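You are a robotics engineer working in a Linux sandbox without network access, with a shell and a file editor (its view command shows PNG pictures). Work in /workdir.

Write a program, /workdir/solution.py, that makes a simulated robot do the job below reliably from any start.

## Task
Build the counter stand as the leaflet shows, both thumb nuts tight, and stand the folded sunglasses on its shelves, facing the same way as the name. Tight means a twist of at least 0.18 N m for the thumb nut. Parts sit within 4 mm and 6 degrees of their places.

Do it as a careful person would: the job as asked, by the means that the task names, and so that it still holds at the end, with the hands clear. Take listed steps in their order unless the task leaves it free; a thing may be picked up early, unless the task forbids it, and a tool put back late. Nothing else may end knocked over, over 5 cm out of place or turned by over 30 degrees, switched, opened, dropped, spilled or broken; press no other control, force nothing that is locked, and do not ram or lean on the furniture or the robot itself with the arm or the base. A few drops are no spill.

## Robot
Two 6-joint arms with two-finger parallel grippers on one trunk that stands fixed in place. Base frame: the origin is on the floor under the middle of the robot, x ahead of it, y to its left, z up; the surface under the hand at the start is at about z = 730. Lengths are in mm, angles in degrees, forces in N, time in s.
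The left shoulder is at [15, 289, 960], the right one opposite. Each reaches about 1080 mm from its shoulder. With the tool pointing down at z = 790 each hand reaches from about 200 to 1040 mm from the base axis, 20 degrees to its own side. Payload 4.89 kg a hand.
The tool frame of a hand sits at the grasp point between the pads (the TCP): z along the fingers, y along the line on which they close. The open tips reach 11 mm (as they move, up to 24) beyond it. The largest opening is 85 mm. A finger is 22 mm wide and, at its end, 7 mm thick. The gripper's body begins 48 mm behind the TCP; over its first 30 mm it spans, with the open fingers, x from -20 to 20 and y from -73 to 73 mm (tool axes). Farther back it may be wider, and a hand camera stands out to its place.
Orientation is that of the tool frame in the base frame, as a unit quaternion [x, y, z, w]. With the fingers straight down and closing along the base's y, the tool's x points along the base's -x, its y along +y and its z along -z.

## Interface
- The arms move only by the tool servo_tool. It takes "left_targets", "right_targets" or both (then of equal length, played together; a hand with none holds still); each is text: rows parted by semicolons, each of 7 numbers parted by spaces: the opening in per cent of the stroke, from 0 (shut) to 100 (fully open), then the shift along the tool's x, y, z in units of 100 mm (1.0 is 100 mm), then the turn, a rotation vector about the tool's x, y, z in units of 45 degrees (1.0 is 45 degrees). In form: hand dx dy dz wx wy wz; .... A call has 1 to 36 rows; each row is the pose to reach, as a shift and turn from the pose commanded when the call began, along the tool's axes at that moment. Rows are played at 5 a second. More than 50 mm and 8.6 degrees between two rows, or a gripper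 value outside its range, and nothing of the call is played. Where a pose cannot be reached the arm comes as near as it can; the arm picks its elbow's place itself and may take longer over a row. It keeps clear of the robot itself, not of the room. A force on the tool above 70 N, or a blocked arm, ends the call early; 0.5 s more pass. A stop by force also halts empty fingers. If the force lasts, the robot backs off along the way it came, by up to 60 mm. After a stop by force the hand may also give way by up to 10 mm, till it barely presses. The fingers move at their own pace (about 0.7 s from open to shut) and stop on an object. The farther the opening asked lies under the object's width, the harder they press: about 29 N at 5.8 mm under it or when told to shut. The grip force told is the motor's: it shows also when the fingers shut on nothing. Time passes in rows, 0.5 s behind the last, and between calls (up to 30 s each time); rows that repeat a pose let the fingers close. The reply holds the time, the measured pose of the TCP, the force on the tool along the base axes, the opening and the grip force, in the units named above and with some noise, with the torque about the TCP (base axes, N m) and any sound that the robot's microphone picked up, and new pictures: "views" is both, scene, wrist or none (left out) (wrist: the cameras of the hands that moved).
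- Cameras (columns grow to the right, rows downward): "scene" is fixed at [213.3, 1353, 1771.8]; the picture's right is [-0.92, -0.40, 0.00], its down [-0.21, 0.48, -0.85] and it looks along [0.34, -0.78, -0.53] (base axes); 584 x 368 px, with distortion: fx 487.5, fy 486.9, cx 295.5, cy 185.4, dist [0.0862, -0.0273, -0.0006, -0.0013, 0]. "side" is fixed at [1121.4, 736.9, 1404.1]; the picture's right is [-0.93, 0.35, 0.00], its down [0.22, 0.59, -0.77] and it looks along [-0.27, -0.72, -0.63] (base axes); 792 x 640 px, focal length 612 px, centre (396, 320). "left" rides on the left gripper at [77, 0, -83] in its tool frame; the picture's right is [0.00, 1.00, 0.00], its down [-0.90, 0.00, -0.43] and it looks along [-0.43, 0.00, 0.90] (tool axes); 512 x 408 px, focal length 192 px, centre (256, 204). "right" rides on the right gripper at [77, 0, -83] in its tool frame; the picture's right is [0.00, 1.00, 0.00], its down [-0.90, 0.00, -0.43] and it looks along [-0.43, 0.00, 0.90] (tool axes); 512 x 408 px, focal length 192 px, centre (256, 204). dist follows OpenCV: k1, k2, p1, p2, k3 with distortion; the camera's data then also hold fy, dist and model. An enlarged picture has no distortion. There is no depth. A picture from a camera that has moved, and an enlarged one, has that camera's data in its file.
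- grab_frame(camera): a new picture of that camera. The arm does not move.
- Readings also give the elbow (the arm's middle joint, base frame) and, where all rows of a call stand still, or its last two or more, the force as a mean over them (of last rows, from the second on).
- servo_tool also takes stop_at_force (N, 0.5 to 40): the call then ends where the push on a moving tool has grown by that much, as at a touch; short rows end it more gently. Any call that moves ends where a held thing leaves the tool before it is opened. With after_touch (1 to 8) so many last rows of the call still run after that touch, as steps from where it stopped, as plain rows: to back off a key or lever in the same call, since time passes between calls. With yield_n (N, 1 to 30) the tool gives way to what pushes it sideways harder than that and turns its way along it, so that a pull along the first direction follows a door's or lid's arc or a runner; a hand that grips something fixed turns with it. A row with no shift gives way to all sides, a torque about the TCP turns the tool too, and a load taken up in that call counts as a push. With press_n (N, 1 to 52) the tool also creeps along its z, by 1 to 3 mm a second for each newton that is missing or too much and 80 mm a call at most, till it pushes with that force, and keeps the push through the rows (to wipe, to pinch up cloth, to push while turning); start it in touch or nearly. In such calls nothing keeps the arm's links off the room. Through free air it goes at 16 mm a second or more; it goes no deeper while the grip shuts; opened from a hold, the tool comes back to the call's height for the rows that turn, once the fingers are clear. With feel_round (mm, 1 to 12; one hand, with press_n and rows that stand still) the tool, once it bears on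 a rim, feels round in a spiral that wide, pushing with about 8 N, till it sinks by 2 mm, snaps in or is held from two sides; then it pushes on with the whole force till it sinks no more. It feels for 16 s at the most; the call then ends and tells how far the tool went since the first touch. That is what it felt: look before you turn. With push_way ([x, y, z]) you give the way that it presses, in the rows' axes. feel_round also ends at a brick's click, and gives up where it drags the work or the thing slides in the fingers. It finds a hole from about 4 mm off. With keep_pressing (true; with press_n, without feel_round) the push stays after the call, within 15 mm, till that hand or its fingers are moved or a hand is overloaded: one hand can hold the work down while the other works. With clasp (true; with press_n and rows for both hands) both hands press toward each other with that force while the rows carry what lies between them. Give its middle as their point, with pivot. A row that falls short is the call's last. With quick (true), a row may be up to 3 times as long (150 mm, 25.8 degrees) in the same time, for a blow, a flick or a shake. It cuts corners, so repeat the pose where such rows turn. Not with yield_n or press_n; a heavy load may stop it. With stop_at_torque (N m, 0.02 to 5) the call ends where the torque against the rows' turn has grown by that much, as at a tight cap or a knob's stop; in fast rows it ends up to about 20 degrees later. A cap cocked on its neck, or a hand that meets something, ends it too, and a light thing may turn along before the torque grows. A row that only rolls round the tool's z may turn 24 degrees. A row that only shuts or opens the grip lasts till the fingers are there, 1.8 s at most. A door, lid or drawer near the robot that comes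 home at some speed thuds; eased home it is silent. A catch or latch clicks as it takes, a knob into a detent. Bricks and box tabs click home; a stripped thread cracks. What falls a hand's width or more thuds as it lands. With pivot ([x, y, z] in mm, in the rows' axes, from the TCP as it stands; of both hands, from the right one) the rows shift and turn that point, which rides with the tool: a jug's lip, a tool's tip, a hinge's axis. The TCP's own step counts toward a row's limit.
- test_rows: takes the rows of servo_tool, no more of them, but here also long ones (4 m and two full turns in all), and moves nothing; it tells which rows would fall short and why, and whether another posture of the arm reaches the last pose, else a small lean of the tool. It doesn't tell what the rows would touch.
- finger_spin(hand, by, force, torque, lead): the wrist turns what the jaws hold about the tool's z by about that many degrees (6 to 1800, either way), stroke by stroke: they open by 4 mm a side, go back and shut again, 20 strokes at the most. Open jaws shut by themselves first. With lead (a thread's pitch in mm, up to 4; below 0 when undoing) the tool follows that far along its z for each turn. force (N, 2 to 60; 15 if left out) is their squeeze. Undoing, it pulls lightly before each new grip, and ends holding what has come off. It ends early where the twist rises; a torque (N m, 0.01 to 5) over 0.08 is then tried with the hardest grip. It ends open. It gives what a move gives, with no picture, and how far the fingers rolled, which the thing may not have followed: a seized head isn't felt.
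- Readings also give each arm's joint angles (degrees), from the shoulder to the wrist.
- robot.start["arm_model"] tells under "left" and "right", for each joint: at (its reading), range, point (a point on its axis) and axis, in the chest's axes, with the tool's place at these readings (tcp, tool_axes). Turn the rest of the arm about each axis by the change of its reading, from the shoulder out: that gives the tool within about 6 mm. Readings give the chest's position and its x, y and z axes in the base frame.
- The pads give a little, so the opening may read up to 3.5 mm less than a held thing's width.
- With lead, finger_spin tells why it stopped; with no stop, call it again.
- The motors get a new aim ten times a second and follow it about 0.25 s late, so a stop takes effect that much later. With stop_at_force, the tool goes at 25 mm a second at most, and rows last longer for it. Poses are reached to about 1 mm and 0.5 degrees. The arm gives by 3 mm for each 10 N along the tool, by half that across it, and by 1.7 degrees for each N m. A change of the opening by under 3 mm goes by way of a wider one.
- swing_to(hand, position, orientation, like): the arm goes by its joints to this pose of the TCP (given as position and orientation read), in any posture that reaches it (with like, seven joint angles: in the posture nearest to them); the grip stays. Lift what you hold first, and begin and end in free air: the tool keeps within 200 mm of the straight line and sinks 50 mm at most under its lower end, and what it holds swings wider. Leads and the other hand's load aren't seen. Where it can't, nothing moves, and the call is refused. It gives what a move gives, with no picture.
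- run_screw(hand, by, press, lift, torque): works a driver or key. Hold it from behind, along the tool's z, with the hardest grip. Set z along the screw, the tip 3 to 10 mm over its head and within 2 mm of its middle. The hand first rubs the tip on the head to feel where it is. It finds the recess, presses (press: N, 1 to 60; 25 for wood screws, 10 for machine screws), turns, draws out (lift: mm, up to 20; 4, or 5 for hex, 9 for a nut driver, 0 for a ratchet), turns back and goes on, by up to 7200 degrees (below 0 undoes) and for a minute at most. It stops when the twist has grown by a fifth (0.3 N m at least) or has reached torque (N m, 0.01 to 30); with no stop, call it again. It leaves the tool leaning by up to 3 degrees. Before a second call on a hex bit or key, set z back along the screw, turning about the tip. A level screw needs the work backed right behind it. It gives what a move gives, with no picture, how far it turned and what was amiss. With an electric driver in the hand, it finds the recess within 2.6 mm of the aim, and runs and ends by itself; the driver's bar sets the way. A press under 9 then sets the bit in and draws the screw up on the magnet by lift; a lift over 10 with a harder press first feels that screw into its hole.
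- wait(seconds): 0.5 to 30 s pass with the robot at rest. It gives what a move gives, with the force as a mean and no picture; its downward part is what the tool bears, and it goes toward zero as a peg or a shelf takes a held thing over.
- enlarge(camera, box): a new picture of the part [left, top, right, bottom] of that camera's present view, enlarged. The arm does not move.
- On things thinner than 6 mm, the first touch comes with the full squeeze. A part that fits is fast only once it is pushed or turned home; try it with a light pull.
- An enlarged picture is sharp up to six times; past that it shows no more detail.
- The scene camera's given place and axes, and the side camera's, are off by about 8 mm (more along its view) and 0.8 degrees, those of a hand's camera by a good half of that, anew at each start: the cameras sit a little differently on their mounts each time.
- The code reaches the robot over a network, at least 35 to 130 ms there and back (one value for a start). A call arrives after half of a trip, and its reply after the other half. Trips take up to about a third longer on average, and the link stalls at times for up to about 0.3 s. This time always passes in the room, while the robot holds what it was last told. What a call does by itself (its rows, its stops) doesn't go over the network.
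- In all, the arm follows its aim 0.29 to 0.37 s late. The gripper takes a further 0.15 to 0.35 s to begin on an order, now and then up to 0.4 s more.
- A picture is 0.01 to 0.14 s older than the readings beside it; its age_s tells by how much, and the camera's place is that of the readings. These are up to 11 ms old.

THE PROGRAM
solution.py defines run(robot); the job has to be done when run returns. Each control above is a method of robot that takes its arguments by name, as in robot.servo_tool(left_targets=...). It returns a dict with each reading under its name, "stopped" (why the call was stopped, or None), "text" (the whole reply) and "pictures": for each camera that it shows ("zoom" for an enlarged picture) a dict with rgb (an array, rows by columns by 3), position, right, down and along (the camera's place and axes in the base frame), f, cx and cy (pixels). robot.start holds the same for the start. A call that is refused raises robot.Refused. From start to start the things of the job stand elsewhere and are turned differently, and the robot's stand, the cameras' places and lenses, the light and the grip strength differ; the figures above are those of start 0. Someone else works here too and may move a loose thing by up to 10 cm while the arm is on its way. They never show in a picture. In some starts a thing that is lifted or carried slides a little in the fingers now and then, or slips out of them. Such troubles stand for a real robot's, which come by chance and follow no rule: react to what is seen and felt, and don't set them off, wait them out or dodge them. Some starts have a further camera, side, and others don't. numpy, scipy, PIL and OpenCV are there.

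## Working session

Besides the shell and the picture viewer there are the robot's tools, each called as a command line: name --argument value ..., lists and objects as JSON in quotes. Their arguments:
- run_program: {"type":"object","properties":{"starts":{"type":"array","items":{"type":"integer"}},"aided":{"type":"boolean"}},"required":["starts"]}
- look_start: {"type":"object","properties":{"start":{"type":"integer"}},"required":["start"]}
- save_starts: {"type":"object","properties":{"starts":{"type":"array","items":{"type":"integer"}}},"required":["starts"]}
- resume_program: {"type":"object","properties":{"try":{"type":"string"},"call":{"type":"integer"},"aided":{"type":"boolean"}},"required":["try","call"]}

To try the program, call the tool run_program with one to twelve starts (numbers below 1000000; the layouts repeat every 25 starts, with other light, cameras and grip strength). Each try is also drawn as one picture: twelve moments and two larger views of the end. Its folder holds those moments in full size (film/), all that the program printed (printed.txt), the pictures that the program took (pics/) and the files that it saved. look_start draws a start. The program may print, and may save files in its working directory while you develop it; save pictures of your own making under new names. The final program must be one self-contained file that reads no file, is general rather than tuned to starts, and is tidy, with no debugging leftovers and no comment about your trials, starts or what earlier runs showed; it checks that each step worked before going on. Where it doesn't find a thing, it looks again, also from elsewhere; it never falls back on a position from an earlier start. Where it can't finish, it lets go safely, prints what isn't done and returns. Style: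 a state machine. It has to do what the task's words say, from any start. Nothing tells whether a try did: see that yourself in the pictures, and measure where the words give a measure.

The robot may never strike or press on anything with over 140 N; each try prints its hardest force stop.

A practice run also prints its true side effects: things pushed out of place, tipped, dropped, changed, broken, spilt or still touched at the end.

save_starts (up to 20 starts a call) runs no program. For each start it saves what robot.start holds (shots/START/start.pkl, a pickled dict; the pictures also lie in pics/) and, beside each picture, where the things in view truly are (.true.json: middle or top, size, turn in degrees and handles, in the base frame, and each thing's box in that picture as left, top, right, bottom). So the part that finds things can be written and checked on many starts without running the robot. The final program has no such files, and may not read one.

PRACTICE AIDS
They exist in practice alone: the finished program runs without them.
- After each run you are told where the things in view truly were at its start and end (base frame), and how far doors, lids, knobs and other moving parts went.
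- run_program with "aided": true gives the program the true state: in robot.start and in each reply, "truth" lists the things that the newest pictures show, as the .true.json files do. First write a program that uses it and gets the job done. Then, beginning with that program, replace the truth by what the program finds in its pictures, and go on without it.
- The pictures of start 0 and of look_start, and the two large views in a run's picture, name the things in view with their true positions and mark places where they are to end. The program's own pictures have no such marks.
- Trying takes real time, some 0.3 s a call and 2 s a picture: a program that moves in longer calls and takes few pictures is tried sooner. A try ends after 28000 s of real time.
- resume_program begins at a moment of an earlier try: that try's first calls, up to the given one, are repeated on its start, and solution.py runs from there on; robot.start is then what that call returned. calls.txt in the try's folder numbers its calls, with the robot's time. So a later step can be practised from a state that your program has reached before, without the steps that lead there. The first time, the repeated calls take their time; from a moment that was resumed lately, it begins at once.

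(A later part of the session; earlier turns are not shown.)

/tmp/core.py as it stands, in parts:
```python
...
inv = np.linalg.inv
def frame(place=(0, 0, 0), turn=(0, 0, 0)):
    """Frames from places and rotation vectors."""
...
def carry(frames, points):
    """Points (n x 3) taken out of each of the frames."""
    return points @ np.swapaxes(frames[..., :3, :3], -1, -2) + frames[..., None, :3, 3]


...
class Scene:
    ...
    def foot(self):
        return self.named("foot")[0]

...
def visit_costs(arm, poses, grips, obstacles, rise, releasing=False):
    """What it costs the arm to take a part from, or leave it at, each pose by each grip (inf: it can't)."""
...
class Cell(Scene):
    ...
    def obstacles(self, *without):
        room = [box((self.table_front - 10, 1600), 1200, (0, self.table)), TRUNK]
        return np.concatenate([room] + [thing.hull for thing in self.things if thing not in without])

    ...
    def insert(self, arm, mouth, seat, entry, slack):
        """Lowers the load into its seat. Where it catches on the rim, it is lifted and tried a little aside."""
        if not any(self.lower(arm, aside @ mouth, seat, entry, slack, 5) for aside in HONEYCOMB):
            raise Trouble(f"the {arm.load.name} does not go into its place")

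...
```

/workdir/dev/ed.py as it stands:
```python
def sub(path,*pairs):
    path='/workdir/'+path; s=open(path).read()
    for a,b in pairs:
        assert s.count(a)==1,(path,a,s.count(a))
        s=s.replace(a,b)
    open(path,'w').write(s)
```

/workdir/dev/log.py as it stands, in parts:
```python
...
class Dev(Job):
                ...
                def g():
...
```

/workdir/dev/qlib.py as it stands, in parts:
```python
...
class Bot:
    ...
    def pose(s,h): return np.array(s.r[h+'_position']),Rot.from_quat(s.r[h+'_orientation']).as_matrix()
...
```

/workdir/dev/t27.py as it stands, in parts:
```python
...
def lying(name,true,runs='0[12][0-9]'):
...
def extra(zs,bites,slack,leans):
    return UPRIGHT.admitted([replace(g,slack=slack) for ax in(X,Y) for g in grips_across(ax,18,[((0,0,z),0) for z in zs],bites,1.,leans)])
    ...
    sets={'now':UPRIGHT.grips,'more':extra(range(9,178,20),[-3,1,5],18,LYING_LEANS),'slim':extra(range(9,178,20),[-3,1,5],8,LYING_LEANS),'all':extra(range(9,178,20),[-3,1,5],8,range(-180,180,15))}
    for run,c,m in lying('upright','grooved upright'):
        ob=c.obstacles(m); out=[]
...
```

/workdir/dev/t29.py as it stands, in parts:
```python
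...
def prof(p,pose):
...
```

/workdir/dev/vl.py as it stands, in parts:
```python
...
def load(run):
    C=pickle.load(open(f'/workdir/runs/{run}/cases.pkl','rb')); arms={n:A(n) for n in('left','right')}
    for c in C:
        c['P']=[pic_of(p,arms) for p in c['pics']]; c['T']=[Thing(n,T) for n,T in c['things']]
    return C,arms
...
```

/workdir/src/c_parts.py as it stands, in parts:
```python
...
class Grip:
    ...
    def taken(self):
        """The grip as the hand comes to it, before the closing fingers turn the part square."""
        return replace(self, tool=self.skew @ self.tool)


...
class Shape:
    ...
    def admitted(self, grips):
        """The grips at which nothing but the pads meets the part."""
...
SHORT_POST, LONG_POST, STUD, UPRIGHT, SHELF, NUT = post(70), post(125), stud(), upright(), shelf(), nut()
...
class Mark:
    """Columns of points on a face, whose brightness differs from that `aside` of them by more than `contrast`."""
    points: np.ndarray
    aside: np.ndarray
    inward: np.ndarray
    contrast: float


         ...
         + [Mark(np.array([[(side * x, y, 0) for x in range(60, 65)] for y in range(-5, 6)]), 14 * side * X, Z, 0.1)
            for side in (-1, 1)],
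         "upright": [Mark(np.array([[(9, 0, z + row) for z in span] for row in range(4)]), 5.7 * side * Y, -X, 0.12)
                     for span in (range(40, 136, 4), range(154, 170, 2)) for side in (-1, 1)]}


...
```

View /tmp/m.png

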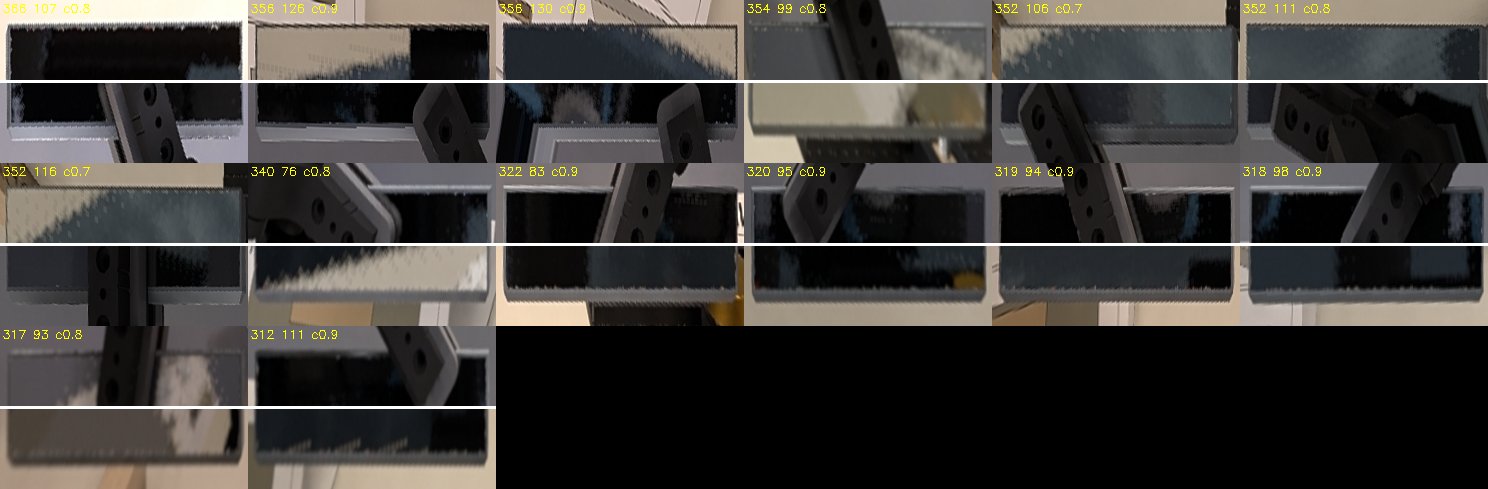

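```bash
cd /workdir/dev; cat > /tmp/d5.py <<'EOF'
import pickle,numpy as np
D=pickle.load(open('/tmp/prof.pkl','rb')); zs=np.arange(-6,9.1,.5)[:-1]+.25
for run,i,o in D:
    out=[]
    for t,e in o:
        s=np.median(np.linalg.norm(np.diff(t,axis=0),axis=-1),1)
        pk=[k for k in range(1,len(s)-1) if s[k]>s[k-1] and s[k]>=s[k+1] and s[k]>max(.03,.15*s.max())]
        f=lambda k:zs[k]+.25*(s[k-1]-s[k+1])/(s[k-1]+s[k+1]-2*s[k])
        out.append('%-38s'%' '.join('%.1f(%.2f)'%(f(k),s[k]) for k in pk))
    print(run[-3:],'%3d up%5.2f'%(i,o[0][1][2]),'B',out[0],'T',out[1])
EOF
python3 /tmp/d5.py
```

```text
366 108 up-0.10 B 4.7(2.05)                              T 1.1(0.97)                             
363 108 up 0.55 B 0.2(0.43) 4.1(1.03)                    T 1.7(0.96)                             
356 169 up-0.15 B 4.3(1.89)                              T 1.4(0.96)                             
356 133 up-0.09 B -0.3(0.24) 4.7(1.07) 7.8(0.25)         T -0.0(0.12) 1.3(0.29)                  
356 131 up-0.14 B -0.7(0.30) 0.2(0.19) 4.2(1.10)         T 0.0(0.50)                             
356 127 up-0.12 B -0.4(0.29) 4.3(1.35)                   T -0.1(0.52)                            
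356 109 up 0.53 B 0.0(0.20) 2.7(0.29)                    T 1.8(1.17)                             
354 100 up 0.54 B -0.2(0.48) 3.4(0.27)                   T -0.7(0.12) 0.3(0.24) 4.3(0.05)        
352 117 up-0.11 B -0.4(0.21) 2.8(0.30) 3.9(0.77)         T -0.1(0.53)                            
352 107 up-0.29 B -1.3(0.48) -0.3(0.13) 2.8(0.16) 3.8(0.23) T 0.2(0.44)                             
350 101 up 0.54 B -1.2(0.27) 0.2(0.44) 3.9(0.25)         T -0.3(0.35) 1.7(0.99)                  
340  77 up 0.55 B 0.1(0.12) 2.9(0.23)                    T -0.7(0.31) 1.7(1.54)                  
337  77 up-0.12 B 4.7(1.64)                              T 0.5(0.46) 7.5(0.07)                   
323  90 up 0.55 B 0.1(0.62) 3.8(0.81)                    T 2.1(0.96)                             
322  84 up 0.54 B -0.6(0.49) 3.7(0.70)                   T 1.6(1.93)                             
321 121 up 0.55 B 0.2(0.51) 3.8(0.76)                    T 1.6(0.54) 8.3(0.08)                   
320  96 up 0.54 B 0.1(0.43) 4.0(1.08)                    T -0.1(0.17) 1.7(0.99)                  
319  95 up 0.53 B 0.3(0.48) 3.5(0.38)                    T -0.3(0.25) 1.4(0.67) 4.0(0.20) 5.4(0.13) 6.1(0.16)
318  99 up 0.53 B 0.0(0.42) 3.9(1.05)                    T -0.7(0.24) 1.8(1.59)                  
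317  94 up 0.55 B 0.2(0.39) 2.3(0.13)                    T 1.2(0.20) 2.0(0.12)                   
316  94 up 0.54 B 0.1(0.45) 3.8(1.06)                    T 2.3(1.71)                             
315  93 up 0.52 B 1.4(0.12) 4.7(0.24) 7.1(0.05) 8.2(0.04) T -0.4(0.29) 1.9(1.70)                  
314  92 up 0.54 B -0.1(0.49) 4.1(0.18)                   T 1.8(1.19)                             
313  95 up 0.54 B 0.1(0.33) 4.1(0.91)                    T 2.1(0.70)                             
312 111 up 0.56 B 0.2(0.41) 3.8(0.43)                    T 0.5(0.51) 1.6(0.63) 7.6(0.10)         
218 148 up 0.53 B 0.2(0.57) 4.0(1.13)                    T -0.2(0.25) 1.8(0.80)                  
217  92 up 0.54 B 0.2(0.46) 2.4(0.17)                    T 0.6(0.22) 1.7(0.17)                   
214 104 up 0.53 B -0.0(0.51) 4.1(0.22)                   T 1.6(1.14)                             
212 106 up 0.54 B 0.2(0.48) 3.2(0.29) 4.4(0.23)          T 1.8(1.19)                             
211 103 up 0.55 B 0.2(0.43) 4.0(0.73)                    T -0.1(0.27) 2.1(1.30)                  
209  90 up 0.52 B -4.2(0.30) -0.1(0.51) 3.8(0.50)        T 1.8(1.67)                             
208  93 up 0.53 B 0.1(0.43) 3.9(1.22)                    T 1.3(0.50) 4.3(0.12) 5.8(0.12)         
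207  93 up 0.53 B 0.1(0.49) 3.8(1.23)                    T -0.5(0.11) 1.6(0.55) 3.5(0.14) 5.5(0.13) 6.7(0.20)
205 110 up 0.55 B 0.2(0.38) 4.1(0.80)                    T -0.2(0.20) 2.2(0.96)                  
204  97 up 0.55 B 0.2(0.25) 4.5(0.74)                    T -0.3(0.08) 1.0(0.08)                  
202 105 up 0.53 B -5.5(0.24) -2.9(0.12) -0.1(0.66) 3.8(0.62) T 1.8(1.72)                             
200  88 up 0.53 B -5.3(0.26) -0.0(0.41) 3.9(0.16)        T 1.2(1.15)                             
rt7 119 up 0.59 B -0.3(0.28) 4.2(0.81)                   T -0.9(0.20) 1.1(0.56)                  
rt7 115 up 0.54 B -0.5(0.25) 3.8(0.87)                   T -0.5(0.21) 1.8(1.25)                  
t43 115 up 0.56 B 0.1(0.45) 3.0(0.28) 6.3(0.24) 8.5(0.21) T -1.6(0.16) 0.5(1.07)                  
```

```bash
cd /workdir/dev; cat > /tmp/d6.py <<'EOF'
import pickle,numpy as np
D=pickle.load(open('/tmp/prof.pkl','rb')); zs=np.arange(-6,9.1,.5); ix=lambda z:int(round((z+6)*2))
for a,b in((2.5,5.5),(3,5.5),(3,6),(3.5,6),(3.5,5.5)):
    V=np.array([[np.median(np.abs(t[ix(a),:,1]-t[ix(b),:,1])) for t,e in o] for _,_,o in D])
    for c in(.2,.35,.5,.8):
        d=np.clip(V/c-1,-1,1); d=d[:,0]-d[:,1]
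        print(a,b,c,'right',(d>.3).sum(),'wrong',(d<-.3).sum(),'undecided',(abs(d)<=.3).sum(),np.sort(d)[:6].round(2))
EOF
python3 /tmp/d6.py
```

```text
2.5 5.5 0.2 right 34 wrong 0 undecided 6 [0.   0.   0.   0.   0.15 0.2 ]
2.5 5.5 0.35 right 37 wrong 0 undecided 3 [0.   0.   0.11 0.31 0.33 0.37]
2.5 5.5 0.5 right 34 wrong 0 undecided 6 [0.08 0.22 0.23 0.26 0.26 0.28]
2.5 5.5 0.8 right 33 wrong 0 undecided 7 [0.05 0.13 0.15 0.16 0.16 0.17]
3 5.5 0.2 right 37 wrong 0 undecided 3 [0.   0.15 0.28 0.6  0.62 0.72]
3 5.5 0.35 right 38 wrong 0 undecided 2 [0.09 0.16 0.32 0.36 0.37 0.48]
3 5.5 0.5 right 35 wrong 0 undecided 5 [0.06 0.11 0.22 0.25 0.26 0.34]
3 5.5 0.8 right 32 wrong 0 undecided 8 [0.04 0.07 0.14 0.16 0.16 0.21]
3 6 0.2 right 36 wrong 0 undecided 4 [0.   0.17 0.18 0.26 0.5  0.52]
3 6 0.35 right 36 wrong 0 undecided 4 [0.09 0.15 0.29 0.3  0.4  0.47]
3 6 0.5 right 35 wrong 0 undecided 5 [0.07 0.1  0.2  0.21 0.28 0.33]
3 6 0.8 right 32 wrong 0 undecided 8 [0.04 0.06 0.13 0.13 0.17 0.21]
3.5 6 0.2 right 34 wrong 0 undecided 6 [-0.27  0.09  0.15  0.2   0.26  0.28]
3.5 6 0.35 right 34 wrong 0 undecided 6 [-0.15  0.05  0.09  0.11  0.15  0.16]
3.5 6 0.5 right 34 wrong 0 undecided 6 [-0.11  0.04  0.06  0.08  0.1   0.11]
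3.5 6 0.8 right 31 wrong 0 undecided 9 [-0.07  0.02  0.04  0.05  0.07  0.07]
3.5 5.5 0.2 right 35 wrong 0 undecided 5 [-0.14  0.09  0.18  0.19  0.28  0.38]
3.5 5.5 0.35 right 34 wrong 0 undecided 6 [-0.08  0.05  0.1   0.11  0.16  0.22]
3.5 5.5 0.5 right 34 wrong 0 undecided 6 [-0.06  0.04  0.07  0.08  0.11  0.15]
3.5 5.5 0.8 right 30 wrong 0 undecided 10 [-0.04  0.02  0.04  0.05  0.07  0.09]
```

```bash
cd /workdir; cat > /tmp/e5.py <<'EOF'
import sys; sys.path.insert(0,'/workdir/dev')
from ed import sub
sub('src/c_parts.py',
('''            for side in (-1, 1)],
         "upright":''','''            for side in (-1, 1)],
         "mirror": [Mark(np.array([[(x, 2 * side, 3) for x in range(-50, 51)]]), 2.5 * Z, -side * Y, 0.3)
                    for side in (-1, 1)],
         "upright":'''),
('''    """Columns of points on a face, whose brightness differs from that `aside` of them by more than `contrast`."""
''','''    """Columns of points on a face, whose brightness differs from that `aside` of them by more than `contrast`.

    The marks are the board's lettering and holes, the bevel at the mirror's foot and the upright's groove.
    """
'''))
EOF
python3 /tmp/e5.py; cd dev; cat > /tmp/d7.py <<'EOF'
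import sys; sys.path.insert(0,'/workdir/dev')
from t27 import *
for run,c,m in lying('upright','grooved upright','02[38]'):
    if run[-3:] not in('358','360','218','363'): continue
    ob=c.obstacles(m); print(run,'in foot',carry(inv(c.foot.pose)@m.pose,np.array([(0,0,0),(0,0,178.)])).tolist())
    base=[g for g in extra(range(9,178,20),[-3,1,5],18,range(-180,180,15)) if (m.pose@g.tool)[2,2]<-.3]
    for tilt in(12,22,32,42):
      for slack in(16+.9*tilt,14):
        G=[replace(g,slack=slack,skew=frame(g.spot,Z*tilt*s)@frame(np.negative(g.spot))) for g in base for s in(-1,1)]
        G=UPRIGHT.admitted(G); K=[visit_costs(a,m.pose[None],[g.taken() for g in G],ob,15)[0] for a in c.arms]
        print('   tilt',tilt,'slack',slack,len(G),[int(np.isfinite(k).sum()) for k in K],sorted({g.spot[2] for k in K for g,v in zip(G,k) if np.isfinite(v)}))
EOF
python3 /tmp/d7.py
```

```text
import 1.7
023_start218 in foot [[-41.25678255079777, 27.564597579452652, 57.154536294583295], [-22.629941993747273, 197.16249238876534, 6.423925347034682]]
   tilt 12 slack 26.8 784 [0, 0] []
   tilt 12 slack 14 784 [0, 0] []
   tilt 22 slack 35.8 760 [0, 18] [69, 109, 129]
   tilt 22 slack 14 760 [0, 18] [69, 109, 129]
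   tilt 32 slack 44.8 760 [0, 10] [69, 89, 109]
   tilt 32 slack 14 760 [0, 12] [69, 89, 109]
   tilt 42 slack 53.800000000000004 782 [0, 0] []
   tilt 42 slack 14 782 [0, 0] []
028_start358 in foot [[-95.29931892658084, 27.289567705850686, 45.054272443718105], [75.05744285940654, -24.31044979356256, 45.163395551274675]]
   tilt 12 slack 26.8 788 [0, 0] []
   tilt 12 slack 14 788 [0, 0] []
   tilt 22 slack 35.8 764 [0, 0] []
   tilt 22 slack 14 764 [0, 0] []
   tilt 32 slack 44.8 764 [0, 0] []
   tilt 32 slack 14 764 [0, 0] []
   tilt 42 slack 53.800000000000004 800 [0, 0] []
   tilt 42 slack 14 800 [0, 0] []
028_start360 in foot [[-81.84498111851036, 30.3122358330279, 45.03231396366198], [95.97279484179217, 22.2601333425061, 45.07919694335961]]
   tilt 12 slack 26.8 788 [0, 0] []
   tilt 12 slack 14 788 [0, 0] []
   tilt 22 slack 35.8 764 [0, 0] []
   tilt 22 slack 14 764 [0, 0] []
   tilt 32 slack 44.8 764 [0, 0] []
   tilt 32 slack 14 764 [0, 0] []
   tilt 42 slack 53.800000000000004 800 [0, 0] []
   tilt 42 slack 14 800 [0, 0] []
028_start363 in foot [[-121.06924555410089, 205.91381324404358, 6.016508511817051], [-115.61823152725297, 34.50696026020992, 53.70274548075341]]
   tilt 12 slack 26.8 784 [11, 0] [29, 49, 89]
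   tilt 12 slack 14 784 [11, 0] [29, 49, 89]
   tilt 22 slack 35.8 760 [39, 0] [29, 49, 69, 89, 109, 149, 169]
   tilt 22 slack 14 760 [45, 0] [29, 49, 69, 89, 109, 149, 169]
   tilt 32 slack 44.8 760 [26, 0] [49, 69, 89, 109, 169]
   tilt 32 slack 14 760 [39, 0] [49, 69, 89, 109, 169]
   tilt 42 slack 53.800000000000004 782 [8, 0] [69, 89]
   tilt 42 slack 14 782 [21, 0] [49, 69, 89, 169]
```

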